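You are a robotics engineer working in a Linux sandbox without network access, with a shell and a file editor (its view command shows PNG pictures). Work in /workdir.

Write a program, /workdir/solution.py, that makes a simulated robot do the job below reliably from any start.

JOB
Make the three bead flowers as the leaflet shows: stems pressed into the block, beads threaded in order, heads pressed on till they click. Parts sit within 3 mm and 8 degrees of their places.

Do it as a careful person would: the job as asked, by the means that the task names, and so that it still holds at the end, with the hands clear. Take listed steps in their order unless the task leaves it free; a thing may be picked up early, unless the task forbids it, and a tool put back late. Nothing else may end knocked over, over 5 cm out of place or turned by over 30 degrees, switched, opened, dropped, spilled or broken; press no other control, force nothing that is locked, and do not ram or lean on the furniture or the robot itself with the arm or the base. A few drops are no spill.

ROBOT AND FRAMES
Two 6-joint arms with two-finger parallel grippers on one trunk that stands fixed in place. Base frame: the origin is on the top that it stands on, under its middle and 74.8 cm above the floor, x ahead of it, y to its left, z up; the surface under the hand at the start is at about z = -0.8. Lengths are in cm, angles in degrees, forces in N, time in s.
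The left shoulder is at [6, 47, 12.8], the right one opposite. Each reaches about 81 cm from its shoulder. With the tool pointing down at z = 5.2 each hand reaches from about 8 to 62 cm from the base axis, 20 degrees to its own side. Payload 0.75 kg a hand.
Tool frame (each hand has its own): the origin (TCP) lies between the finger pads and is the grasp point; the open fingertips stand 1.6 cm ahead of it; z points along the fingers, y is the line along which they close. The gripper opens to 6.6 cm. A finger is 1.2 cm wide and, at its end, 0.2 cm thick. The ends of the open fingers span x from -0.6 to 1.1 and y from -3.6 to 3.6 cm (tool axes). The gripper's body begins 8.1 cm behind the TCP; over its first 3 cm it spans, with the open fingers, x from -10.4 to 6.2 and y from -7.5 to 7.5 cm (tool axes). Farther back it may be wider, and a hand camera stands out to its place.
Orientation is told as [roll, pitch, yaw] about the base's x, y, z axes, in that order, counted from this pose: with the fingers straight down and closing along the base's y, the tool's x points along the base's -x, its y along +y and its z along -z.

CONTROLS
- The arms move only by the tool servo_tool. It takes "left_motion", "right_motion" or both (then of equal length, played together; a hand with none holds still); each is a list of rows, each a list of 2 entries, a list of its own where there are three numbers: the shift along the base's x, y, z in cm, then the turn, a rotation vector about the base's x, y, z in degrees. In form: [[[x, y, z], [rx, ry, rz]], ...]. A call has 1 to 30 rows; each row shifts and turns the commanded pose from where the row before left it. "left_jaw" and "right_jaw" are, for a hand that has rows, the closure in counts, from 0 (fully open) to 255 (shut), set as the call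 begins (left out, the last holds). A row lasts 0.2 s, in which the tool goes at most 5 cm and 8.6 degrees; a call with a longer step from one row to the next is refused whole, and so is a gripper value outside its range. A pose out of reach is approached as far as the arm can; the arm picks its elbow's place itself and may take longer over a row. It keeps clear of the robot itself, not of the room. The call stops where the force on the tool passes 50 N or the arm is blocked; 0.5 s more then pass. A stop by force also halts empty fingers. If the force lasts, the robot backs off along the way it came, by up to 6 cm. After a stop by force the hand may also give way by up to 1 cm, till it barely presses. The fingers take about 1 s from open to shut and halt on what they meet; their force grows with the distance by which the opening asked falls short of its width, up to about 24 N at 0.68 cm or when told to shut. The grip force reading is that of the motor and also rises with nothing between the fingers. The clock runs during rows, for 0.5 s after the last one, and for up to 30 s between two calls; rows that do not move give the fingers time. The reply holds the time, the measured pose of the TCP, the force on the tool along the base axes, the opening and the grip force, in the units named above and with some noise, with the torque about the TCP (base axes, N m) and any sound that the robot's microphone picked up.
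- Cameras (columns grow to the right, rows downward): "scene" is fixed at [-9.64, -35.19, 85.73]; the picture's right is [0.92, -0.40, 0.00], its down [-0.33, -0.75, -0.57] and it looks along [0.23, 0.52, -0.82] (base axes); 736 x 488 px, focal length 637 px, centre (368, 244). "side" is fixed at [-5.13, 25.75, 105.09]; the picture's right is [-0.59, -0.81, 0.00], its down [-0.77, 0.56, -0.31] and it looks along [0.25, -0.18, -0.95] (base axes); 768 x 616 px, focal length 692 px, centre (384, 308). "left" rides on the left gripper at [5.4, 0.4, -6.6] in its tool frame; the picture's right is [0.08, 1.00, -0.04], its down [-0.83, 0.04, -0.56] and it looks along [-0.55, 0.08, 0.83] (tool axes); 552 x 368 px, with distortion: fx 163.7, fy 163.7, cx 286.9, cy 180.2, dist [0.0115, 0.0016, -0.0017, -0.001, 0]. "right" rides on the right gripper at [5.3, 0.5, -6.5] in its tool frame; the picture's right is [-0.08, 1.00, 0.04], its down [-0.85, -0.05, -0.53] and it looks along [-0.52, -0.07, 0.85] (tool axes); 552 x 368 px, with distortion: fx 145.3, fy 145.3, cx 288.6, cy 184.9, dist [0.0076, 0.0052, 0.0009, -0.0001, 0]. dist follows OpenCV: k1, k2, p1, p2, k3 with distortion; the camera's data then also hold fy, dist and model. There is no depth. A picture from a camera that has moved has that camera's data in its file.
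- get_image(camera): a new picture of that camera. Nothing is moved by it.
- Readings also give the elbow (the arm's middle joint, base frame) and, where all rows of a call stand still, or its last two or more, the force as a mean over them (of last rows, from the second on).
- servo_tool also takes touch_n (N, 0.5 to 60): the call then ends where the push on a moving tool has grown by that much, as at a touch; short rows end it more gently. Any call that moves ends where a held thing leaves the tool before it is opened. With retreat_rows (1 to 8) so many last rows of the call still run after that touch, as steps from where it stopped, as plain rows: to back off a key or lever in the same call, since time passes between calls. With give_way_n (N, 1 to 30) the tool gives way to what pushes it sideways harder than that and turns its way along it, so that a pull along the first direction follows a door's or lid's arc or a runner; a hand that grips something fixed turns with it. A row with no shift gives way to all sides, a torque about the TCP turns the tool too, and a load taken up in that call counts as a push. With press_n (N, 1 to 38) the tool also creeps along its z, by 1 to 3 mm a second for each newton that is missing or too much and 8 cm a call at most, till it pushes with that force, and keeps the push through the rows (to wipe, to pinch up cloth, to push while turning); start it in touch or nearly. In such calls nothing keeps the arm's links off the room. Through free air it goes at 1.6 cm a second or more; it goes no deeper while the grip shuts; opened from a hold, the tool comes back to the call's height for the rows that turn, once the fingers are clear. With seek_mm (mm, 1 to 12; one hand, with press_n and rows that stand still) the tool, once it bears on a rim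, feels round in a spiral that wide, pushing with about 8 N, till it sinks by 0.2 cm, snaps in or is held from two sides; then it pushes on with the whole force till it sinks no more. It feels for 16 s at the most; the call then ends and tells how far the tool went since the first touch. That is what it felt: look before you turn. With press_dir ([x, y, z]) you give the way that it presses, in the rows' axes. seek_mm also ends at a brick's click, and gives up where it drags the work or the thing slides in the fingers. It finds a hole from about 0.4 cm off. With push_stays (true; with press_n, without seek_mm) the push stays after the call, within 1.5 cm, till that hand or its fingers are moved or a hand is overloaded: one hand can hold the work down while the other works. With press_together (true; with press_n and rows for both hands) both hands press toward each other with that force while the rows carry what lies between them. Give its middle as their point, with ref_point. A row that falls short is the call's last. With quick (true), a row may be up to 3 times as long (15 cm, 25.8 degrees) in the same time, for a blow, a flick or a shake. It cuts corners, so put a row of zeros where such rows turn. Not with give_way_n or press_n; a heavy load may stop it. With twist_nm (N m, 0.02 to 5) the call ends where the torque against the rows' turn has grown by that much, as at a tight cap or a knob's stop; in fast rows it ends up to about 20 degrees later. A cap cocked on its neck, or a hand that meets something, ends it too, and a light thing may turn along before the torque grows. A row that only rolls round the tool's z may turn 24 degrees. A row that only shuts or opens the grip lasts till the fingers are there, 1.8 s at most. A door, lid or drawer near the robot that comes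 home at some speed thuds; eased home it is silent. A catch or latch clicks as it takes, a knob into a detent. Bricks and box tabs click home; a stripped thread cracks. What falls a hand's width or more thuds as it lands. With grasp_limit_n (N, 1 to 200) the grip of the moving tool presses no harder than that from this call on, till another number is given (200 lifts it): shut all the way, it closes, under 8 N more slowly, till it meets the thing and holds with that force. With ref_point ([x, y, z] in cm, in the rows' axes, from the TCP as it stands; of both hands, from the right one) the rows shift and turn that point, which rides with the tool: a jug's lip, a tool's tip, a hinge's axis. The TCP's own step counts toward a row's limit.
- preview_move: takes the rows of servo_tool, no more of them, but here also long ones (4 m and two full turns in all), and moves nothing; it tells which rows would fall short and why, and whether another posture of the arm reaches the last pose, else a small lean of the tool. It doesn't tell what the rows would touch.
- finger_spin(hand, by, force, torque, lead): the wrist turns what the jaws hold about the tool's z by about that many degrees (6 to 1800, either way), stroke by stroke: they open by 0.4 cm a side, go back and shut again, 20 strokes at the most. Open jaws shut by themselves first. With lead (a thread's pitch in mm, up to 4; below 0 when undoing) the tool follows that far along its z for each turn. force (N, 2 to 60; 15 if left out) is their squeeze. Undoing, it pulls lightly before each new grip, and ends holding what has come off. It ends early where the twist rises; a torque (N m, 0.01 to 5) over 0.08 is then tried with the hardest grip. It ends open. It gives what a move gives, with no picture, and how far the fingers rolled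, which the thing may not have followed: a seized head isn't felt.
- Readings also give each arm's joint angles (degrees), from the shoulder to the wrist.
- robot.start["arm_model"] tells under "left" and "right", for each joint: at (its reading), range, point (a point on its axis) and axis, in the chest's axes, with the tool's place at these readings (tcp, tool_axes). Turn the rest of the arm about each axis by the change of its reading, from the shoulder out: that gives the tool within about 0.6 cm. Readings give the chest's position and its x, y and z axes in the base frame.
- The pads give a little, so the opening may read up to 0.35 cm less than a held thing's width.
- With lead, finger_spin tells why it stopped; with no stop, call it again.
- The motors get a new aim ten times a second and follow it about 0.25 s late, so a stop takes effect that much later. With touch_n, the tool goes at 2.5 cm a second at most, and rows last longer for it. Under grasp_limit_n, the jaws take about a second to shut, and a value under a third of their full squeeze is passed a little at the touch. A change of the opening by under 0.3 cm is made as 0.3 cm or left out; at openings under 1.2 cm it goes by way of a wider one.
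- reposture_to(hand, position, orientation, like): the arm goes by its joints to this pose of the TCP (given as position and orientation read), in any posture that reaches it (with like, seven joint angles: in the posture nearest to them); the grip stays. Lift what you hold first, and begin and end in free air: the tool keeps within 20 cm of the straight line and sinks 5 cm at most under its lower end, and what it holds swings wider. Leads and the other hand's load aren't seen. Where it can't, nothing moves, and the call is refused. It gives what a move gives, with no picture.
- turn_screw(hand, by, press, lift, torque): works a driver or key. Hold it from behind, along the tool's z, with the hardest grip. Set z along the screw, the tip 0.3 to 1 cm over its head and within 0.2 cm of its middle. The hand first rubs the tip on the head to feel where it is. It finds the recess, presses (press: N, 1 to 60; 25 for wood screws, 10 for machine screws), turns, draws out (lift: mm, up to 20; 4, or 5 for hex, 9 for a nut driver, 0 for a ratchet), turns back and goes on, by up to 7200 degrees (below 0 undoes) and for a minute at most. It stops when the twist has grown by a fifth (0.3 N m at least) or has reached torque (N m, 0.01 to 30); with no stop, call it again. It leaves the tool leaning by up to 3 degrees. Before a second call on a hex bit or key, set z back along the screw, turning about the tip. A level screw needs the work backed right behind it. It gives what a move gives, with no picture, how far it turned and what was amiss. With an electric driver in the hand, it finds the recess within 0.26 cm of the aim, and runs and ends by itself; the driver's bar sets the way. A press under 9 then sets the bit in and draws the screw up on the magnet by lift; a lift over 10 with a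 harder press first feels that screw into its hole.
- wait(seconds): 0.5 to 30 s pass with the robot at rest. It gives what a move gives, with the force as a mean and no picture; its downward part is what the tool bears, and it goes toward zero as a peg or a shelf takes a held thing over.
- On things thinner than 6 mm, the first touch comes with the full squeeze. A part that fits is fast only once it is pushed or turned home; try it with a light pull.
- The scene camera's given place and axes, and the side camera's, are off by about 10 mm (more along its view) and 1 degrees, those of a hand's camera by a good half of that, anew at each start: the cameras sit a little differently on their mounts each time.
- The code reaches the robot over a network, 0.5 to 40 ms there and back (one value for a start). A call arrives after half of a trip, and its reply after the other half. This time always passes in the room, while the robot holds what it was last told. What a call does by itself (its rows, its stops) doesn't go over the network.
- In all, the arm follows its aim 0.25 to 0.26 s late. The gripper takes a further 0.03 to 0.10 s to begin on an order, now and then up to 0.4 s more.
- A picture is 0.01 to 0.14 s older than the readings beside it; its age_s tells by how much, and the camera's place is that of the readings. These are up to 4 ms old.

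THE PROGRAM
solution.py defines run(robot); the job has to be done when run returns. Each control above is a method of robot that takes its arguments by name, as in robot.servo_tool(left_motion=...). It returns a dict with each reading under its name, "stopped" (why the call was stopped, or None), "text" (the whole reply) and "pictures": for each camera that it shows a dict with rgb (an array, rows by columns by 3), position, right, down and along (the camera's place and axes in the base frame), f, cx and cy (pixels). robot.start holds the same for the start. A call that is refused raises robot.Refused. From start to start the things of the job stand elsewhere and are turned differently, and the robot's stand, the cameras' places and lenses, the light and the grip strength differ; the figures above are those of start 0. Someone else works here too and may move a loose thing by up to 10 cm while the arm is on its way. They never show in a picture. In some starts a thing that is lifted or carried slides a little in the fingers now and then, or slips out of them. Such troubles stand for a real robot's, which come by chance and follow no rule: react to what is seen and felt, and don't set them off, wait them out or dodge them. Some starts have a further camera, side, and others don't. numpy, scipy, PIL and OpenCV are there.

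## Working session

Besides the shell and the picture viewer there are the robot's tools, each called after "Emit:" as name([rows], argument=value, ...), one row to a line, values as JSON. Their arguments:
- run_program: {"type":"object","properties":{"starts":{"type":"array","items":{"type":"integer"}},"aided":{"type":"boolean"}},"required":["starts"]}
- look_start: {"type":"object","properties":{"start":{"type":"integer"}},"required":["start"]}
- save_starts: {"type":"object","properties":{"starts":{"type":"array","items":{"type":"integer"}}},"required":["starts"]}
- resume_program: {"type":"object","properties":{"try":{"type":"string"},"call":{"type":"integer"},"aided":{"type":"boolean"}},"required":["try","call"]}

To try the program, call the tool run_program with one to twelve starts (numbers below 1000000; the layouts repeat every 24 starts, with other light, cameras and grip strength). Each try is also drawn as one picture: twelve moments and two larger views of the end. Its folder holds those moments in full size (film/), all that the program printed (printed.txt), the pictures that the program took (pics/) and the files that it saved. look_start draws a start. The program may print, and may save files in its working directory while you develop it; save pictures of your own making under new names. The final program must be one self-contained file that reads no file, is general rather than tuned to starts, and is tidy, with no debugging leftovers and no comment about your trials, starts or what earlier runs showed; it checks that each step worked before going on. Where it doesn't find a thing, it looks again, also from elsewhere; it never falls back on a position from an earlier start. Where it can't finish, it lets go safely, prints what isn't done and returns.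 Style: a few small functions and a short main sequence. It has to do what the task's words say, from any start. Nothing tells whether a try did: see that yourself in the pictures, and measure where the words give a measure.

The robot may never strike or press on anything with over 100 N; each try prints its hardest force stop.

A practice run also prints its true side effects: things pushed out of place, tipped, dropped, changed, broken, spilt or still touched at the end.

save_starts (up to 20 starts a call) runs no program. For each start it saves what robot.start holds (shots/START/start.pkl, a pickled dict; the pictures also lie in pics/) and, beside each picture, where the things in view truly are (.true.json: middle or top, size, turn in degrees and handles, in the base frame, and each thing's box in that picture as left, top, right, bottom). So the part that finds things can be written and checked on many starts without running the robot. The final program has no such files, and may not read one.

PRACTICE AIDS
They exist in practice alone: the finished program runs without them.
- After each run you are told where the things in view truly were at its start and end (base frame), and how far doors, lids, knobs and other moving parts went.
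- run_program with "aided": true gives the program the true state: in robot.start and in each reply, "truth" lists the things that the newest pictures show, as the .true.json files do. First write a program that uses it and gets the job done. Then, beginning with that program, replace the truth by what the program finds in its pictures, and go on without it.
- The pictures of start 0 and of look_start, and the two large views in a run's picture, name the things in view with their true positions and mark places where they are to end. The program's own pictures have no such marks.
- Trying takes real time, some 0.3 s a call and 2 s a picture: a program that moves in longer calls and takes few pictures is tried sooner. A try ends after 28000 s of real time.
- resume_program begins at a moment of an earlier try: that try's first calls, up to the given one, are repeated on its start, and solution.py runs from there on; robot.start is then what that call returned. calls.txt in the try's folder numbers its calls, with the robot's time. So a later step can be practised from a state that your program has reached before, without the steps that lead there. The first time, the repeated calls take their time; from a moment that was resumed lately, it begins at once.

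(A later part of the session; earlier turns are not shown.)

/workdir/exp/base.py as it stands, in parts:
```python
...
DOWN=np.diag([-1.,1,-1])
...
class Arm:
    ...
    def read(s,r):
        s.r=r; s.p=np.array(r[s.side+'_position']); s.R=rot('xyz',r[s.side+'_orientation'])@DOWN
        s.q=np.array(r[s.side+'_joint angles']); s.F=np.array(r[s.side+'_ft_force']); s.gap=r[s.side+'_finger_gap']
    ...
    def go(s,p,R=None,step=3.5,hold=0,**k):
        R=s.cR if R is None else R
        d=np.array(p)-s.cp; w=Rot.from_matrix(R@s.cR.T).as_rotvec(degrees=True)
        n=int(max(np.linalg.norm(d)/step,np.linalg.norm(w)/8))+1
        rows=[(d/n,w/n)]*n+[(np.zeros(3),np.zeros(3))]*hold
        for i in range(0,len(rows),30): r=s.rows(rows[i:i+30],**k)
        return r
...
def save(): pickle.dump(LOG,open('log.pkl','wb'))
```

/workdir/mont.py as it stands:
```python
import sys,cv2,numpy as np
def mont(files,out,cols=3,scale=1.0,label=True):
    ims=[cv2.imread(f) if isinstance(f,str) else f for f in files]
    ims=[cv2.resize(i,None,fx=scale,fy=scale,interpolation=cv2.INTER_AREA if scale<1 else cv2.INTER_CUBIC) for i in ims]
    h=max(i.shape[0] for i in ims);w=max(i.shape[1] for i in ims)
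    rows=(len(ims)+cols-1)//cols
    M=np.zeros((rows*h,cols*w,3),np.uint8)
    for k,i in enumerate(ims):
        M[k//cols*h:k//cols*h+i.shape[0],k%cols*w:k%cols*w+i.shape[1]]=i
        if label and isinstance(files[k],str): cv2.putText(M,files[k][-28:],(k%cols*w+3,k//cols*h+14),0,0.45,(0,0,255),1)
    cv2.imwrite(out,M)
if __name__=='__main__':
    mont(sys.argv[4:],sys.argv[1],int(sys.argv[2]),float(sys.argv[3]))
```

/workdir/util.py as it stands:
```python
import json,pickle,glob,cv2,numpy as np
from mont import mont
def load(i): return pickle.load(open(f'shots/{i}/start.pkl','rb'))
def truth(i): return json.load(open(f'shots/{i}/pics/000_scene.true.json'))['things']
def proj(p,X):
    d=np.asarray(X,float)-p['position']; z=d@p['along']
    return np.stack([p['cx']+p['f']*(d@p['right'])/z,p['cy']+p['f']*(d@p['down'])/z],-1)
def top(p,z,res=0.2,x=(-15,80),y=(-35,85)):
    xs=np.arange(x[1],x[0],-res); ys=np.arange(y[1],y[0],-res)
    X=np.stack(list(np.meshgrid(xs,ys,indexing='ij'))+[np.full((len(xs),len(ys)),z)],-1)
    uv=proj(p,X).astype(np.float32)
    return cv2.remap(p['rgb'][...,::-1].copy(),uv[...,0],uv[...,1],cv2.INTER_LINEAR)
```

View /workdir/tmp/a.png

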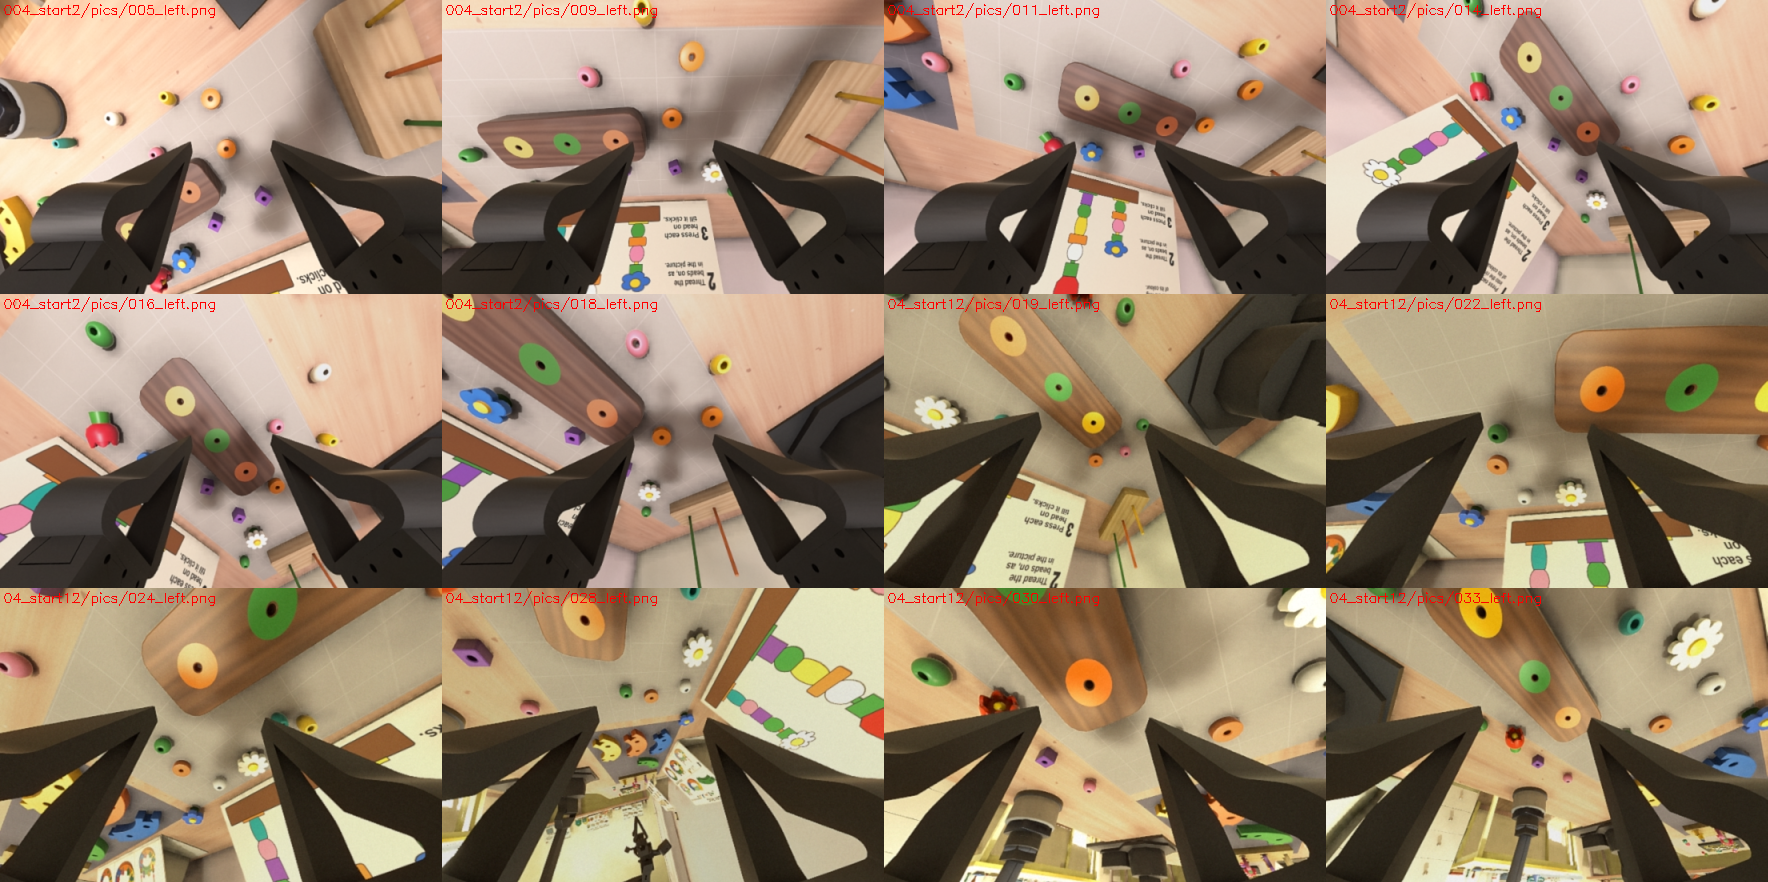

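```bash
cd /workdir; cat > exp/ba.py <<'E'
import sys,pickle,cv2,numpy as np
from scipy.spatial.transform import Rotation as Rot
from scipy.optimize import least_squares
from scipy.sparse import lil_matrix
import scipy.sparse as sp, scipy.sparse.linalg as sla
np.set_printoptions(precision=2,suppress=True,linewidth=170)
run=sys.argv[1]
L=[e for e in pickle.load(open(run+'/log.pkl','rb')) if e['kind']=='pic' and e['cam']=='left']
P=[e['pic'] for e in L]
G=np.array([cv2.cvtColor(p['rgb'],cv2.COLOR_RGB2GRAY) for p in P])
mask=cv2.erode((np.percentile(G,80,axis=0)>110).astype(np.uint8),np.ones((9,9)))
sift=cv2.SIFT_create(contrastThreshold=0.015,enable_precise_upscale=True)
F=[]
for p,g in zip(P,G):
    k,d=sift.detectAndCompute(g,mask)
    K=np.array([[p['f'],0,p['cx']-.5],[0,p['fy'],p['cy']-.5],[0,0,1]])
    keep=[i for i,a in enumerate(k) if a.size<12]
    x=cv2.undistortPoints(np.array([k[i].pt for i in keep])[:,None],K,p['dist'])[:,0]
    d=d[keep];F.append((x,np.sqrt(d/d.sum(1,keepdims=True))))
R0=np.array([Rot.from_matrix(np.stack([p['right'],p['down'],p['along']],1)).as_matrix() for p in P]);C0=np.array([p['position'] for p in P])
ray=[ (lambda v:v/np.linalg.norm(v,axis=1,keepdims=True))(np.c_[f[0],np.ones(len(f[0]))]) for f in F]
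f=P[0]['f'];n=len(P)
M={}
for i in range(n):
    for j in range(i):
        S=F[i][1]@F[j][1].T;b=S.argmax(1);s=np.sort(S,1)[:,-2:];D=np.sqrt(np.maximum(2-2*s,0))
        a=np.where((D[:,1]<0.8*D[:,0])&(S.argmax(0)[b]==np.arange(len(b))))[0];M[i,j]=(a,b[a])
R,C=R0.copy(),C0.copy()
for tol in (0.06,0.008):
    par={}
    def find(a):
        while par.setdefault(a,a)!=a: a=par[a]
        return a
    for (i,j),(a,b) in M.items():
        u,v=ray[i][a]@R[i].T,ray[j][b]@R[j].T;t=C[i]-C[j];t/=np.linalg.norm(t)
        for k in np.where(abs(np.cross(u,v)@t)<tol)[0]: par[find((i,a[k]))]=find((j,b[k]))
    T={}
    for a in list(par): T.setdefault(find(a),[]).append(a)
    X=[];obs=[]
    for t in T.values():
        if len({a[0] for a in t})<3: continue
        for it in range(len(t)-2):
            u=np.array([ray[i][k]@R[i].T for i,k in t]);c=C[[i for i,k in t]]
            A=np.eye(3)-u[:,:,None]*u[:,None];x=np.linalg.lstsq(A.sum(0),np.einsum('nij,nj->i',A,c),rcond=None)[0]
            d=x-c;e=np.linalg.norm(d/np.linalg.norm(d,axis=1,keepdims=True)-u,axis=1)
            if e.max()<tol*1.5:
                if np.linalg.eigvalsh(A.sum(0))[0]>0.02:
                    obs+=[(i,len(X),*F[i][0][k]) for i,k in t];X.append(x)
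                break
            t.pop(e.argmax())
    X=np.array(X);obs=np.array(obs);ci,pi=obs[:,0].astype(int),obs[:,1].astype(int);m=len(obs)
    for it in range(30):
        d=X[pi]-C[ci];y=np.einsum('nji,nj->ni',R[ci],d);r=f*(y[:,:2]/y[:,2:]-obs[:,2:])
        sc=max(0.5,8*0.75**it);w=1/np.sqrt(1+(r**2).sum(1)/sc**2)
        Jy=np.zeros((m,2,3));Jy[:,0,0]=Jy[:,1,1]=f/y[:,2];Jy[:,:,2]=-f*y[:,:2]/y[:,2:]**2
        JX=np.einsum('nij,nkj->nik',Jy,R[ci]);Jw=np.cross(JX,d[:,None])
        V=np.concatenate([Jw,-JX,JX],2)*w[:,None,None]
        cols=np.c_[ci[:,None]*6+np.arange(6),6*n+pi[:,None]*3+np.arange(3)]
        J=sp.csr_matrix((V.ravel(),(np.repeat(np.arange(2*m),9),np.repeat(cols[:,None],2,1).ravel())),shape=(2*m,6*n+3*len(X)))
        pw=np.r_[np.tile([5,5,5,.2,.2,.2],n),np.full(3*len(X),1e-2)]**2
        dv=np.r_[np.c_[Rot.from_matrix(R@R0.transpose(0,2,1)).as_rotvec(),C-C0].ravel(),np.zeros(3*len(X))]
        s=-sla.spsolve((J.T@J+sp.diags(pw)).tocsc(),J.T@(r*w[:,None]).ravel()+pw*dv)
        sc_=s[:6*n].reshape(n,6);R=Rot.from_rotvec(sc_[:,:3]).as_matrix()@R;C=C+sc_[:,3:];X=X+s[6*n:].reshape(-1,3)
    e=np.linalg.norm(r,axis=1);print(len(X),m,np.median(e),(e<1).mean())
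cnt=np.bincount(ci[e<1],minlength=n)
pickle.dump(dict(R=R,C=C,R0=R0,C0=C0,X=X,cnt=cnt,r=[e['r'] for e in L],cp=[e['cp'] for e in L],cR=[e['cR'] for e in L]),open(run+'/ba.pkl','wb'))
for i in range(0,n,2):
    print(i,cnt[i],np.array(L[i]['r']['left_joint angles'])[[0,1,3,4,5,6]],C[i]-C0[i],Rot.from_matrix(R[i]@R0[i].T).as_rotvec(degrees=True))
E
python3 exp/ba.py runs/004_start2; python3 exp/ba.py runs/004_start12 | head -14; python3 - <<'E'
from util import *
from scipy.spatial.transform import Rotation as Rot
np.set_printoptions(precision=2,suppress=True,linewidth=170)
for i in range(24):
    s=load(i);o=[]
    for h in ('left','right'):
        p=s['pictures'][h];R=Rot.from_euler('xyz',s[h+'_orientation'],degrees=True).as_matrix()@np.diag([-1,1,-1])
        o+=[(p['position']-s[h+'_position'])@R,p['along']@R,p['f'],p['rgb'].shape[:2]]
    print(i,*o)
E
```

```text
702 4598 0.5779348520212136 0.5709003914745542
846 5116 0.2932374239012543 0.8156763096168882
0 49 [ 37.5   9.2 101.9   8.3  91.2  -4.1] [-0.41 -0.15  0.18] [-0.35 -0.31  0.2 ]
2 130 [61.2 27.5 62.3 -0.4 90.6 78.7] [-0.46  0.38 -0.24] [ 0.29 -0.75  0.37]
4 64 [ 55.8  22.5  79.4  14.   80.5 101.7] [-0.19 -0.04  0.14] [ 0.51 -0.55  0.14]
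6 61 [ 42.6  -4.3 102.5  -0.1  91.2  75.1] [-0.55 -1.23 -0.35] [ 0.72 -0.3   0.07]
8 97 [53.6 13.5 94.5 -5.4 74.   3.8] [-0.53  0.52  0.18] [-0.53 -0.25 -0.11]
10 72 [ 54.   13.6  99.8   0.9  68.4 -83.3] [0.69 0.29 0.3 ] [-0.35  0.69 -0.07]
12 80 [ 59.9  -8.9 117.8 -13.   71.2 -96.7] [ 0.96 -0.75  0.29] [-0.13  0.92 -0.03]
14 81 [ 54.4  25.8  64.1   0.9  91.8 -70.2] [ 0.54  0.98 -0.28] [-0.42  0.45  0.37]
16 106 [40.  16.1 94.7 25.8 75.4 -2.6] [-0.57  0.76 -0.07] [-0.2 -0.5  0.4]
18 118 [64.  24.  71.6 -0.6 98.  87. ] [-0.22 -0.12 -0.05] [ 0.1  -0.57  0.04]
20 72 [42.4 15.6 88.4 22.8 80.3 98.8] [-0.36 -0.41 -0.03] [ 0.92 -0.42  0.09]
22 137 [55.9 19.8 74.2 -0.4 86.1 65.1] [-0.74  0.22 -0.27] [ 0.21 -0.76  0.26]
24 61 [ 61.4  15.2  92.3 -11.9  59.4  -5.2] [-0.33  1.12 -0.06] [-0.59 -0.45 -0.24]
26 39 [ 61.5  11.6 103.4   0.7  68.1 -90.7] [1.1  0.06 0.45] [-0.37  0.67 -0.07]
28 68 [ 56.   -3.5 109.9 -14.6  79.1 -95.2] [ 0.76 -0.64  0.13] [-0.27  1.01  0.04]
30 94 [ 56.6   6.1 109.2  -3.6  36.  -50.4] [ 0.12  1.04 -0.05] [-0.4   0.09 -0.45]
32 68 [ 69.1   6.8 101.2  -7.8  72.6  31.6] [-0.02  0.42  0.25] [-0.69 -0.41 -0.15]
34 168 [58.9  8.  99.5 -0.8 72.  94.9] [-0.47 -0.46  0.1 ] [ 0.38 -0.59 -0.03]
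36 53 [ 68.2  28.1  69.5 -12.4 107.  108.4] [-0.2  -0.64 -0.28] [ 0.35 -0.28 -0.02]
38 133 [42.7 10.5 94.  -0.3 75.5 54.2] [-1.2  -0.27 -0.19] [ 0.37 -0.53  0.02]
40 132 [ 55.    0.7 111.4 -12.5  70.8 -19.7] [-0.12  0.08  0.26] [-0.68  0.05 -0.22]
42 104 [ 60.1  -1.9 105.8   0.7  51.4 -98.2] [ 0.89  0.49 -0.02] [ 0.02  0.31 -0.17]
44 51 [ 67.2  -3.6 117.4 -22.4  76.  -82.3] [ 0.88 -0.92  0.5 ] [-0.3   0.94 -0.04]
46 90 [ 45.1  -5.3 120.7   1.3  65.8 -49.5] [0.16 0.02 0.22] [-0.61  0.28 -0.09]
774 4733 0.5544174474604291 0.5865201774772871
868 4836 0.30532466178926765 0.8087262200165426
0 84 [ 37.4   9.4 101.7   7.9  91.   -4.5] [ 0.84 -0.53  0.79] [-0.51 -1.29  0.73]
2 82 [60.9 28.1 61.8 -0.8 90.7 78.6] [-0.9   0.01 -0.44] [ 0.59  1.01 -0.98]
4 43 [ 55.8  22.9  79.4  13.7  80.6 101.6] [-0.41  0.13 -0.03] [0.29 0.77 0.26]
6 122 [ 42.5  -4.3 102.9  -0.4  91.   74.8] [ 0.27 -0.31  0.61] [-0.8  -0.24 -0.27]
8 86 [53.6 13.4 94.7 -5.7 73.7  3.4] [ 0.23 -0.15  0.02] [-0.29 -0.12  0.75]
10 66 [ 53.8  13.7 100.3   0.9  67.3 -83.5] [0.07 0.1  0.02] [-0.43 -0.31  1.37]
12 62 [ 59.8  -9.  118.5 -13.1  70.1 -96.6] [ 0.02  0.53 -0.4 ] [-0.64  0.14  0.82]
14 93 [ 54.2  25.4  65.    0.8  91.1 -70.3] [-0.78 -0.83 -0.01] [-0.52  0.31 -1.03]
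16 90 [40.4 15.7 95.  25.1 75.1 -2.4] [ 0.67 -0.69  0.92] [-0.33 -0.28  0.75]
18 94 [63.8 24.4 71.5 -1.  98.2 86.9] [-0.66  0.46 -0.61] [ 1.    0.67 -0.44]
20 43 [42.4 16.1 88.1 22.6 80.4 98.5] [ 0.1  -0.49  0.97] [-0.44  0.34  0.21]
22 87 [55.9 20.1 73.9 -0.9 86.6 65.1] [-0.52 -0.21  0.02] [ 0.17  0.82 -0.58]
0 [ 5.49  0.4  -6.6 ] [-0.55  0.08  0.83] 163.7 (368, 552) [ 5.33  0.4  -6.54] [-0.52 -0.07  0.85] 145.3 (368, 552)
1 [ 4.7  -0.57 -6.19] [-0.63  0.05  0.78] 212.8 (368, 552) [ 4.8   0.72 -6.51] [-0.56 -0.03  0.83] 177.2 (368, 552)
2 [ 4.76 -0.89 -6.66] [-0.5   0.    0.86] 163.8 (368, 552) [ 5.19  0.45 -6.33] [-0.6  0.   0.8] 187.9 (368, 552)
3 [ 4.92  0.39 -6.63] [-0.62  0.1   0.78] 225.6 (368, 552) [ 4.58  0.86 -6.54] [-0.54  0.    0.84] 194.1 (368, 552)
4 [ 4.7  -0.6  -6.53] [-0.53  0.02  0.85] 224.4 (368, 552) [ 4.55  0.74 -6.53] [-0.51 -0.1   0.85] 174.8 (368, 552)
5 [ 5.14 -0.31 -6.79] [-0.5   0.07  0.86] 182.6 (368, 552) [ 5.55 -0.28 -6.68] [-0.6  -0.04  0.8 ] 222.6 (368, 552)
6 [ 4.86  0.02 -6.34] [-0.57 -0.01  0.82] 198.4 (368, 552) [ 4.49 -0.25 -6.43] [-0.61 -0.07  0.79] 154.3 (368, 552)
7 [ 5.12 -0.77 -6.22] [-0.54  0.01  0.84] 161.6 (368, 552) [ 5.41 -0.21 -6.75] [-0.63 -0.02  0.78] 145.7 (368, 552)
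8 [ 4.95  0.19 -6.53] [-0.53  0.03  0.85] 157.8 (368, 552) [ 4.71  0.92 -6.73] [-0.57  0.03  0.82] 214.4 (368, 552)
9 [ 5.37 -0.11 -6.6 ] [-0.54  0.07  0.84] 201.2 (368, 552) [ 4.93  0.8  -6.69] [-0.63 -0.11  0.77] 149.5 (368, 552)
10 [ 5.26 -0.71 -6.59] [-0.59 -0.03  0.81] 155.7 (368, 552) [ 5.07  0.13 -6.82] [-0.56 -0.08  0.82] 157.5 (368, 552)
11 [ 4.9  -0.64 -6.45] [-0.64 -0.01  0.77] 167.3 (368, 552) [ 4.53 -0.11 -6.29] [-0.58 -0.06  0.81] 186.1 (368, 552)
12 [ 4.74  0.04 -6.72] [-0.6   0.06  0.8 ] 177.7 (368, 552) [ 5.41 -0.23 -6.88] [-0.55 -0.01  0.84] 178.3 (368, 552)
13 [ 5.3  -0.1  -6.33] [-0.63  0.1   0.77] 147.1 (368, 552) [ 4.87  0.02 -6.66] [-0.57 -0.05  0.82] 186.1 (368, 552)
14 [ 4.99  0.05 -6.69] [-0.5  -0.03  0.86] 166.8 (368, 552) [ 4.6   0.26 -6.33] [-0.63 -0.01  0.78] 142.3 (368, 552)
15 [ 5.47 -0.63 -6.44] [-0.55 -0.01  0.83] 153.2 (368, 552) [ 5.36 -0.34 -6.71] [-0.53 -0.07  0.85] 253.0 (368, 552)
16 [ 4.61 -0.31 -6.29] [-0.64  0.09  0.76] 171.0 (368, 552) [ 5.31  0.1  -6.34] [-0.56 -0.02  0.83] 161.9 (368, 552)
17 [ 4.97 -0.53 -6.77] [-0.55  0.02  0.83] 208.6 (368, 552) [ 5.04  0.04 -6.37] [-0.63 -0.1   0.77] 189.3 (368, 552)
18 [ 5.11 -0.74 -6.48] [-0.59  0.01  0.81] 163.7 (368, 552) [ 5.29  0.21 -6.83] [-0.59 -0.02  0.81] 176.0 (368, 552)
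19 [ 4.8  -0.47 -6.77] [-0.61  0.    0.79] 168.9 (368, 552) [ 5.37 -0.1  -6.42] [-0.51  0.01  0.86] 183.9 (368, 552)
20 [ 4.92 -0.03 -6.59] [-0.55  0.    0.83] 168.1 (368, 552) [ 5.57 -0.33 -6.73] [-0.58 -0.04  0.81] 157.3 (368, 552)
21 [ 5.39  0.09 -6.73] [-0.51 -0.03  0.86] 198.9 (368, 552) [ 5.34  0.77 -6.71] [-0.62  0.03  0.78] 167.4 (368, 552)
22 [ 4.72  0.02 -6.37] [-0.58  0.02  0.81] 177.7 (368, 552) [ 5.32  0.54 -6.7 ] [-0.55 -0.07  0.83] 191.7 (368, 552)
23 [ 5.55 -0.03 -6.84] [-0.55  0.03  0.83] 208.6 (368, 552) [ 4.5   0.79 -6.42] [-0.63 -0.04  0.78] 166.5 (368, 552)
```

```bash
cd /workdir; cat > exp/fit.py <<'E'
import sys,pickle,numpy as np
from scipy.spatial.transform import Rotation as Rot
from scipy.optimize import least_squares
np.set_printoptions(precision=2,suppress=True,linewidth=190)
def rot(a,d): return Rot.from_euler(a,d,degrees=True).as_matrix()
def fk(q,s=-1):
    S=np.array([6,-47*s,12.8]);R1=rot('z',s*q[0]);R2=R1@rot('y',q[1]);E=S+R2@[5.955,0,30];R3=R2@rot('y',q[2]);W=E+R3@[0,0,30]
    R4=R3@rot('z',s*q[3]);R5=R4@rot('y',q[4]);R=R5@rot('z',s*q[5])
    return W+R@[0,0,19.98],R,np.array([S,S,E,W,W,W]),np.array([[0,0,s],R1[:,1],R1[:,1],s*R3[:,2],R4[:,1],s*R[:,2]])
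for run in sys.argv[1:]:
    B=pickle.load(open(run+'/ba.pkl','rb'));n=len(B['R'])
    Q=np.array([np.array(r['left_joint angles'])[[0,1,3,4,5,6]] for r in B['r']])
    K=[fk(q) for q in Q];d=np.array([k[0]-r['left_position'] for k,r in zip(K,B['r'])]);print('fk',d.mean(0),d.std(0))
    X=B['X'];t=X[(abs(X[:,2]+.6)<2)&(X[:,0]<50)&(X[:,0]>0)&(abs(X[:,1]-10)<40)]
    pl=least_squares(lambda a:np.c_[t[:,:2]-[30,15],np.ones(len(t))]@a-t[:,2],[0,0,-.8],loss='cauchy',f_scale=.05).x;print('plane',np.degrees(pl[:2]),pl[2])
    y=np.c_[B['C']-B['C0'],Rot.from_matrix(B['R']@B['R0'].transpose(0,2,1)).as_rotvec(degrees=True)]
    dq=np.sign(np.diff(Q,axis=0,prepend=Q[:1]))
    def cols(i,use):
        p,R,P,A=K[i];c=B['C0'][i];o={}
        tw=lambda a,pt:np.r_[np.radians(1)*np.cross(a,c-pt),a];sh=lambda a:np.r_[a,0,0,0]
        o['gauge']=[sh(a) for a in np.eye(3)]+[tw(a,P[0]) for a in np.eye(3)]+[sh((c-[30,15,0])/100)]
        o['mount']=[sh(a) for a in R.T]+[tw(a,c) for a in R.T]
        o['off']=[tw(A[j],P[j]) for j in range(1,5)]
        ms=[((P[1]+P[2])/2,0.8,1),(P[2]+(P[3]-P[2])*.6,0.75,2),(P[3]+R[:,2]*9-R[:,0]*1.5,0.8,5)]
        tq=np.array([sum(np.cross(m-P[j],[0,0,-9.8*w])@A[j]/100 for m,w,l in ms if l>=j) for j in range(6)])
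        o['sag']=[tw(A[j],P[j])*tq[j] for j in range(1,5)]
        o['play']=[tw(A[j],P[j])*np.tanh(tq[j]/.03) for j in (3,4)]
        o['dir']=[tw(A[j],P[j])*dq[i,j] for j in range(6)]
        F=np.array(B['r'][i]['left_ft_force']);T=np.array(B['r'][i]['left_wrist_torque'])
        o['fr']=[tw(A[j],P[j])*(A[j]@(T+np.cross(p-P[j],F)/100)) for j in range(6)]
        o['len']=[sh((P[2]-P[1])/30),sh(A[1])]
        o['skew']=[tw(np.cross(A[0],A[1]),P[1]),tw((P[2]-P[1])/30.6,P[2]),tw(np.cross((P[2]-P[1])/30.6,A[1]),P[2]),tw(np.cross(A[2],A[3]),P[3]),tw(np.cross(A[3],A[4]),P[3]),tw(np.cross(A[4],A[5]),P[3])]
        o['gain']=[tw(A[j],P[j])*np.radians(Q[i,j]-Q[:,j].mean()) for j in range(6)]
        o['quad']=[tw(A[j],P[j])*np.radians(Q[i,j]-Q[:,j].mean())**2 for j in range(6)]
        o['cub']=[tw(A[j],P[j])*np.radians(Q[i,j]-Q[:,j].mean())**3 for j in range(6)]
        return [np.array(o[u]) for u in use]
    base=['gauge','mount','off']
    for ex in ([],['sag'],['play'],['dir'],['fr'],['len'],['skew'],['gain'],['gain','quad'],['gain','quad','cub'],['sag','play','dir'],['gain','quad','sag','play','dir']):
        use=base+ex;J=np.array([np.concatenate(cols(i,use)).T for i in range(n)]);w=np.array([1,1,1,.5,.5,.5])
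        ok=B['cnt']>30
        a=np.linalg.lstsq(np.r_[(J*w[:,None])[ok].reshape(-1,J.shape[2]),.02*np.eye(J.shape[2])],np.r_[(y*w)[ok].ravel(),np.zeros(J.shape[2])],rcond=None)[0];r=(y-J@a)[ok]
        sz=np.cumsum([len(c) for c in cols(0,use)])[:-1]
        print(ex,r.std(0),*np.split(a,sz)[(0 if len(ex) in(0,5) else 3):])
E
python3 exp/fit.py runs/004_start2 runs/004_start12
```

```text
fk [-0.01  0.   -0.  ] [0.02 0.02 0.03]
plane [-1.   -0.61] 0.1243941377185633
[] [0.02 0.03 0.03 0.07 0.06 0.03] [-0.94 -0.54  0.71 -0.36  1.06  0.92 -6.31] [ 1.1   0.11 -0.94  0.03 -0.74  0.59] [ 0.34 -0.18 -1.13 -0.36]
['sag'] [0.02 0.03 0.03 0.06 0.06 0.03] [0.01 0.05 0.33 0.07]
['play'] [0.02 0.03 0.03 0.06 0.06 0.03] [0.03 0.01]
['dir'] [0.02 0.03 0.03 0.07 0.06 0.03] [ 0.01  0.01  0.   -0.01  0.    0.  ]
['fr'] [0.02 0.03 0.03 0.07 0.06 0.03] [-0.01  0.    0.01 -0.07 -0.01  0.06]
['len'] [0.02 0.03 0.03 0.07 0.06 0.03] [ 0.05 -0.03]
['skew'] [0.02 0.03 0.03 0.06 0.06 0.03] [ 0.13  0.11  0.03 -0.17 -0.19 -0.1 ]
['gain'] [0.02 0.03 0.03 0.06 0.06 0.03] [ 0.03  0.04 -0.02 -0.2  -0.05  0.  ]
['gain', 'quad'] [0.02 0.03 0.03 0.06 0.06 0.03] [ 0.03  0.05 -0.01 -0.2  -0.04  0.  ] [-0.34  0.13 -0.06  0.03  0.02  0.  ]
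['gain', 'quad', 'cub'] [0.02 0.03 0.03 0.06 0.06 0.03] [ 0.03  0.08 -0.05 -0.22  0.    0.02] [-0.36  0.2  -0.03  0.01 -0.    0.  ] [-0.16 -0.45  0.19  0.2  -0.13 -0.01]
['sag', 'play', 'dir'] [0.02 0.03 0.03 0.06 0.06 0.03] [0.01 0.04 0.25 0.11] [ 0.01 -0.  ] [0.01 0.   0.   0.01 0.01 0.  ]
['gain', 'quad', 'sag', 'play', 'dir'] [0.02 0.03 0.03 0.06 0.06 0.03] [-0.94 -0.53  0.79 -0.44  1.01  0.9  -6.52] [ 1.1   0.11 -0.88  0.03 -0.78  0.58] [ 0.43 -0.46 -1.13 -0.32] [ 0.02  0.18  0.17  0.06  0.14 -0.01] [-0.37  0.13 -0.07  0.04  0.01  0.  ] [0.   0.07 0.43 0.26] [ 0.01 -0.  ] [0.01 0.   0.   0.01 0.01 0.  ]
fk [-0.    0.   -0.01] [0.02 0.02 0.03]
plane [0.84 0.65] -0.4307188634441557
[] [0.04 0.04 0.04 0.09 0.1  0.09] [ 3.31  2.3   0.38  2.84 -4.48 -3.11  0.18] [-0.22 -0.1   0.41 -0.37  0.04 -2.03] [ 0.07  0.29  5.99 -0.12]
['sag'] [0.04 0.04 0.04 0.08 0.09 0.09] [0.04 0.03 0.31 0.17]
['play'] [0.04 0.04 0.04 0.08 0.09 0.09] [0.04 0.03]
['dir'] [0.04 0.04 0.03 0.09 0.1  0.08] [-0.02  0.02 -0.01 -0.02 -0.02 -0.02]
['fr'] [0.04 0.04 0.04 0.09 0.1  0.09] [ 0.08 -0.02  0.02 -0.07 -0.01  0.24]
['len'] [0.04 0.04 0.03 0.09 0.1  0.09] [ 0.22 -0.1 ]
['skew'] [0.04 0.04 0.04 0.09 0.1  0.08] [ 0.02  0.03  0.12  0.12 -0.   -0.02]
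['gain'] [0.04 0.04 0.03 0.09 0.09 0.08] [-0.39 -0.14 -0.26 -0.21 -0.09  0.  ]
['gain', 'quad'] [0.04 0.04 0.03 0.08 0.08 0.07] [-0.37 -0.1  -0.22 -0.27 -0.08 -0.  ] [-0.7  -0.08  0.04  0.53  0.08  0.02]
['gain', 'quad', 'cub'] [0.04 0.04 0.03 0.08 0.08 0.07] [-0.34 -0.19 -0.23 -0.25 -0.02  0.02] [-0.73 -0.17  0.03  0.54  0.06  0.02] [-0.96  0.96  0.03 -0.16 -0.23 -0.01]
['sag', 'play', 'dir'] [0.04 0.04 0.04 0.08 0.09 0.08] [ 0.03  0.07  0.02 -0.12] [0.03 0.04] [-0.02 -0.   -0.01 -0.02 -0.02 -0.02]
['gain', 'quad', 'sag', 'play', 'dir'] [0.04 0.04 0.03 0.08 0.08 0.07] [ 3.32  2.31  0.44  2.69 -4.57 -3.16  0.43] [-0.24 -0.1   0.46 -0.36 -0.   -2.04] [ 1.2  -0.5   5.95 -0.24] [-0.32  0.95  0.    0.01  0.18 -0.01] [-0.69 -0.18 -0.    0.54  0.17  0.02] [-0.17  0.24  0.42  0.02] [0.   0.05] [-0.01 -0.   -0.01 -0.02 -0.03 -0.02]
```

```bash
cd /workdir
cat > exp/stiff.py <<'E'
import sys,pickle,numpy as np
from scipy.spatial.transform import Rotation as Rot
np.set_printoptions(precision=2,suppress=True,linewidth=190)
src=open('exp/fit.py').read().split('for run')[0];exec(src)
def jac(q):
    p,R,P,A=fk(q);return np.c_[np.cross(A,p-P),A].T
def ik(p,R,q):
    q=q.copy()
    for i in range(6):
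        a,B,_,_=fk(q);q+=np.degrees(np.linalg.solve(jac(q),np.r_[p-a,Rot.from_matrix(R@B.T).as_rotvec()]))
    return q
for run in sys.argv[1:]:
    L=[e for e in pickle.load(open(run+'/log.pkl','rb')) if e['kind']=='move' and e['side']=='left']
    D=[];T=[]
    for e in L:
        r=e['r'];q=np.array(r['left_joint angles'])[[0,1,3,4,5,6]]
        D.append(ik(e['cp'],e['cR'],q)-q);T.append(jac(q).T@np.r_[np.array(r['left_ft_force'])/100,r['left_wrist_torque']])
    D,T=np.array(D),np.array(T)
    for i in range(0,48,4):print(D[i],T[i])
    for j in range(6):
        a=np.polyfit(D[:,j],T[:,j],1);print(j,'k Nm/rad %.0f'%(a[0]*57.3),'zero %.2f'%(-a[1]/a[0]),'res %.3f'%np.std(np.polyval(a,D[:,j])-T[:,j]),np.percentile(D[:,j],[5,25,50,75,95]))
E
python3 exp/stiff.py runs/004_start2 runs/004_start12
```

```text
[-0.43 -0.54  0.34  0.   -0.5  -0.43] [-0.2  -0.05 -1.36 -0.1  -0.89  0.08]
[-0.68 -0.47 -0.48  1.   -0.05 -0.58] [-0.02 -0.31 -1.94 -0.05 -1.13 -0.06]
[ 0.26  1.14 -1.98 -0.2   0.65 -0.55] [-0.21  0.23  1.45 -0.04  0.97  0.05]
[-0.24 -1.29  1.05 -0.3  -2.16 -0.18] [-0.02 -0.01 -1.23  0.05 -0.87  0.07]
[ 0.47  0.21 -0.83 -1.   -0.41  0.46] [-0.38  0.71  2.01 -0.23  1.41 -0.09]
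[-0.52  0.71 -1.85  0.8   0.34 -0.33] [-0.2   0.78  1.94 -0.07  1.37 -0.06]
[-0.12  0.39 -0.72 -0.6   0.23 -0.08] [ 0.19  0.02 -1.39  0.25 -0.85  0.1 ]
[-0.37 -0.28 -0.26 -0.4  -1.63 -0.5 ] [-0.16  0.27  1.89 -0.01  1.25  0.07]
[-0.07 -0.15 -0.3  -0.9  -0.25  0.88] [ 0.38 -0.05 -1.64  0.13 -1.09 -0.12]
[-0.81  0.34 -0.85  1.1  -0.29 -0.93] [ 0.01  0.31  1.41 -0.03  0.88 -0.09]
[ 0.31  0.04 -0.41 -1.2  -0.27  0.55] [ 0.07  0.09 -1.45  0.08 -0.78  0.05]
[-0.26 -0.65  0.49 -0.7  -2.14 -0.06] [-0.09  0.63  2.05  0.01  1.31  0.05]
0 k Nm/rad -5 zero 0.02 res 0.276 [-0.84 -0.52 -0.07  0.3   0.54]
1 k Nm/rad -0 zero 121.13 res 0.366 [-1.29 -0.64  0.02  0.63  1.12]
2 k Nm/rad -53 zero -0.35 res 1.279 [-1.93 -1.21 -0.48  0.31  1.05]
3 k Nm/rad 0 zero -23.67 res 0.148 [-1.54 -0.96 -0.6   0.35  1.06]
4 k Nm/rad 10 zero -0.93 res 0.982 [-2.24 -1.63 -0.25  0.28  0.88]
5 k Nm/rad -2 zero 0.21 res 0.068 [-0.88 -0.5   0.03  0.59  1.21]
[-0.03  0.06  0.34  0.1  -0.7   0.07] [-0.09 -0.43  0.26 -0.02  0.51 -0.04]
[-0.88 -1.17  0.22  1.2  -0.45 -0.88] [ 0.32 -0.02 -1.48  0.14 -0.98 -0.01]
[ 0.16  0.74 -1.78  0.1   0.55 -0.35] [0.11 0.53 1.61 0.09 0.98 0.03]
[ 0.06 -1.29  0.95 -0.6  -1.66  0.12] [ 0.21 -0.44 -2.04  0.18 -1.21  0.06]
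[ 0.67  0.61 -2.13 -0.4   0.89  0.46] [-0.09  0.73  1.86 -0.09  1.25 -0.01]
[-0.52  0.31 -1.75  0.9   0.24 -0.13] [ 0.14  0.75  1.95  0.07  1.4  -0.02]
[-0.52  0.29 -0.72  0.1   0.13 -0.18] [ 0.24  0.02 -1.32  0.09 -0.81  0.  ]
[-0.07 -0.48 -0.06 -0.7  -1.43  0.2 ] [0.04 0.32 1.71 0.07 1.1  0.07]
[-0.27  0.15 -0.6  -0.5  -0.05  0.48] [-0.13 -0.1  -1.44 -0.14 -0.94 -0.04]
[-0.51 -0.26 -0.55  1.1  -0.49 -0.73] [ 0.05  0.46  1.77 -0.01  0.99 -0.05]
[ 0.41  0.34 -1.01 -0.6   0.43  0.35] [-0.45  0.14 -1.32 -0.09 -0.74  0.06]
[-0.26 -0.95  0.79 -0.7  -2.04 -0.16] [0.62 0.64 1.85 0.28 1.11 0.05]
0 k Nm/rad -8 zero 0.01 res 0.265 [-0.89 -0.51 -0.03  0.3   0.67]
1 k Nm/rad 2 zero -8.48 res 0.413 [-1.29 -0.62 -0.1   0.34  0.71]
2 k Nm/rad -54 zero -0.35 res 1.247 [-1.81 -1.41 -0.55  0.08  0.88]
3 k Nm/rad 1 zero -1.43 res 0.132 [-1.4  -0.9  -0.4   0.6   1.22]
4 k Nm/rad 13 zero -0.77 res 0.906 [-1.92 -0.83 -0.02  0.35  0.82]
5 k Nm/rad -1 zero 0.38 res 0.047 [-0.88 -0.35  0.16  0.55  1.42]
```

```bash
cd /workdir; cat >> exp/base.py <<'E'
def fk(q,s=-1):
    S=np.array([6,-47*s,12.8]);R1=rot('z',s*q[0]);R2=R1@rot('y',q[1]);E=S+R2@[5.955,0,30];R3=R2@rot('y',q[2]);W=E+R3@[0,0,30]
    R4=R3@rot('z',s*q[3]);R5=R4@rot('y',q[4]);R=R5@rot('z',s*q[5])
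    return W+R@[0,0,19.98],R,np.array([S,S,E,W,W,W]),np.array([[0,0,s],R1[:,1],R1[:,1],s*R3[:,2],R4[:,1],s*R[:,2]])
def jac(q,s=-1):
    p,R,P,A=fk(q,s);return np.c_[np.cross(A,p-P),A].T
def ik(p,R,q,s=-1):
    q=np.array(q,float)
    for i in range(6):
        a,B,_,_=fk(q,s);q+=np.degrees(np.linalg.solve(jac(q,s),np.r_[p-a,Rot.from_matrix(R@B.T).as_rotvec()]))
    return q
def qrows(A,qs,**k):
    s=-1 if A.side=='left' else 1
    rows=[];p,R=A.cp,A.cR
    for q in qs:
        a,B=fk(q,s)[:2];rows.append((a-p,Rot.from_matrix(B@R.T).as_rotvec(degrees=True)));p,R=a,B
    return A.rows(rows,**k)
def qread(A):
    s=-1 if A.side=='left' else 1
    q=A.q[[0,1,3,4,5,6]];J=jac(q,s)*np.pi/180;p,R=fk(q,s)[:2]
    M=np.r_[J[:3]/0.005,np.degrees(J[3:])/0.03,np.eye(6)/0.03]
    return q+np.linalg.lstsq(M,np.r_[(A.p-p)/0.005,Rot.from_matrix(A.R@R.T).as_rotvec(degrees=True)/0.03,np.zeros(6)],rcond=None)[0]
np.set_printoptions(precision=2,suppress=True,linewidth=190)
OUT=open('out.txt','w')
def say(*a): print(*a,file=OUT,flush=True)
E
cat exp/base.py - > solution.py <<'E'
def run(robot):
    L,Rr=Arm(robot,'left'),Arm(robot,'right')
    say(robot.start['left_orientation'],robot.start['left_ft_force'])
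    Rr.go([32,-42,24],DOWN)
    L.go([30,22,12],DOWN,hold=2)
    q0=ik(L.cp,L.cR,qread(L))
    for j,st in enumerate([.1,.1,.15,.25,.2]):
        o=[]
        for k in list(range(1,9))+list(range(7,-9,-1))+list(range(-7,1)):
            q=q0.copy();q[j]+=k*st;qrows(L,[q]);o.append((qread(L)-q0)[j])
        say(j,st,np.array(o))
    rng=np.random.default_rng(0)
    for name,seq in (('none',[0,0]),('dith',[1.5,-1.35,1.2,-1.05,.9,-.75,.6,0]),('slow',[1.2,1.2,-1.1,-1.1,.9,.9,-.7,-.7,0])):
        say(name)
        for i in range(6):
            q=q0+rng.normal(0,2,6);qrows(L,[q]);qrows(L,[(q+q0)/2,q0]+[q0+a*np.array([.25,.4,-.6,.6,.4,0]) for a in seq])
            say(np.sign(q0-q),qread(L)-q0,L.p-L.cp,L.F)
    save()
E
```

```text
(no output)
```

Emit:
run_program(starts=[26,36])

```text
start 26: the program ran to its end; ended at 176 s after 198 calls; force stops 0; side effects: none; picture: runs/005_start26/film.png
truly, at the start (base frame, cm): flower block middle [29.8, 7.4, 1.2], turned 86.0 degrees; round bead middle [48.0, 35.5, 0.7], turned 52.0 degrees; disc bead middle [28.9, 23.5, 0.2], turned -7.0 degrees; round bead middle [30.6, -21.9, 0.7], turned 121.0 degrees; cube bead middle [38.8, 23.1, 0.6], turned 108.0 degrees; round bead middle [30.4, -11.5, 0.7], turned -14.0 degrees; barrel bead middle [16.7, 21.7, 0.9], turned -62.0 degrees; disc bead middle [21.3, 26.8, 0.2], turned 8.0 degrees; round bead middle [12.1, 11.6, 0.7], turned -12.0 degrees; barrel bead middle [8.4, 0.5, 0.9], turned -136.0 degrees; round bead middle [21.7, 13.3, 0.7], turned 90.0 degrees; cube bead middle [37.9, 13.2, 0.6], turned -154.0 degrees; round bead middle [12.8, -14.5, 0.7], turned 177.0 degrees; short stem middle [28.1, 45.8, 4.9], turned 124.0 degrees; forget-me-not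 head middle [40.0, 3.2, 1.1], turned 86.0 degrees; long stem middle [40.5, 42.9, 7.3], turned -103.0 degrees
truly, at the end (base frame, cm): flower block middle [29.8, 7.4, 1.2], turned 86.0 degrees; round bead middle [48.0, 35.5, 0.7], turned 52.0 degrees; disc bead middle [28.9, 23.5, 0.2], turned -7.0 degrees; round bead middle [30.6, -21.9, 0.7], turned 121.0 degrees; cube bead middle [38.8, 23.1, 0.6], turned 108.0 degrees; round bead middle [30.4, -11.5, 0.7], turned -14.0 degrees; barrel bead middle [16.7, 21.7, 0.9], turned -62.0 degrees; disc bead middle [21.3, 26.8, 0.2], turned 8.0 degrees; round bead middle [12.1, 11.6, 0.7], turned -12.0 degrees; barrel bead middle [8.4, 0.5, 0.9], turned -136.0 degrees; round bead middle [21.7, 13.3, 0.7], turned 90.0 degrees; cube bead middle [37.9, 13.2, 0.6], turned -154.0 degrees; round bead middle [12.8, -14.5, 0.7], turned 177.0 degrees; short stem middle [28.1, 45.8, 4.9], turned 124.0 degrees; forget-me-not head middle [40.0, 3.2, 1.1], turned 86.0 degrees; long stem middle [40.5, 42.9, 7.3], turned -103.0 degrees

start 36: the program ran to its end; ended at 173 s after 198 calls; force stops 0; side effects: none; picture: runs/005_start36/film.png
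truly, at the start (base frame, cm): flower block middle [29.4, 23.2, 0.8], turned -97.0 degrees; round bead middle [32.6, 3.7, 0.2], turned 27.0 degrees; disc bead middle [38.0, 1.7, -0.3], turned 87.0 degrees; round bead middle [15.8, 0.5, 0.2], turned 30.0 degrees; cube bead middle [15.4, 10.4, 0.2], turned 0.0 degrees; round bead middle [24.9, 39.1, 0.2], turned 148.0 degrees; barrel bead middle [42.8, 21.9, 0.5], turned 86.0 degrees; disc bead middle [37.2, 37.3, -0.3], turned -170.0 degrees; round bead middle [45.1, 4.5, 0.2], turned 119.0 degrees; barrel bead middle [40.1, 19.2, 0.5], turned 46.0 degrees; round bead middle [31.4, 40.8, 0.2], turned 109.0 degrees; cube bead middle [28.3, 56.0, 0.2], turned -60.0 degrees; round bead middle [15.9, 24.5, 0.2], turned -17.0 degrees; short stem middle [41.7, 53.8, 4.5], turned 163.0 degrees; forget-me-not head middle [49.4, -7.1, 0.6], turned -40.0 degrees; long stem middle [53.4, 58.2, 7.0], turned -69.0 degrees
truly, at the end (base frame, cm): flower block middle [29.4, 23.2, 0.8], turned -97.0 degrees; round bead middle [32.6, 3.7, 0.2], turned 27.0 degrees; disc bead middle [38.0, 1.7, -0.3], turned 87.0 degrees; round bead middle [15.8, 0.5, 0.2], turned 30.0 degrees; cube bead middle [15.4, 10.4, 0.2], turned 0.0 degrees; round bead middle [24.9, 39.1, 0.2], turned 148.0 degrees; barrel bead middle [42.8, 21.9, 0.5], turned 86.0 degrees; disc bead middle [37.2, 37.3, -0.3], turned -170.0 degrees; round bead middle [45.1, 4.5, 0.2], turned 119.0 degrees; barrel bead middle [40.1, 19.2, 0.5], turned 46.0 degrees; round bead middle [31.4, 40.8, 0.2], turned 109.0 degrees; cube bead middle [28.3, 56.0, 0.2], turned -60.0 degrees; round bead middle [15.9, 24.5, 0.2], turned -17.0 degrees; short stem middle [41.7, 53.8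, 4.5], turned 163.0 degrees; forget-me-not head middle [49.4, -7.1, 0.6], turned -40.0 degrees; long stem middle [53.4, 58.2, 7.0], turned -69.0 degrees
```

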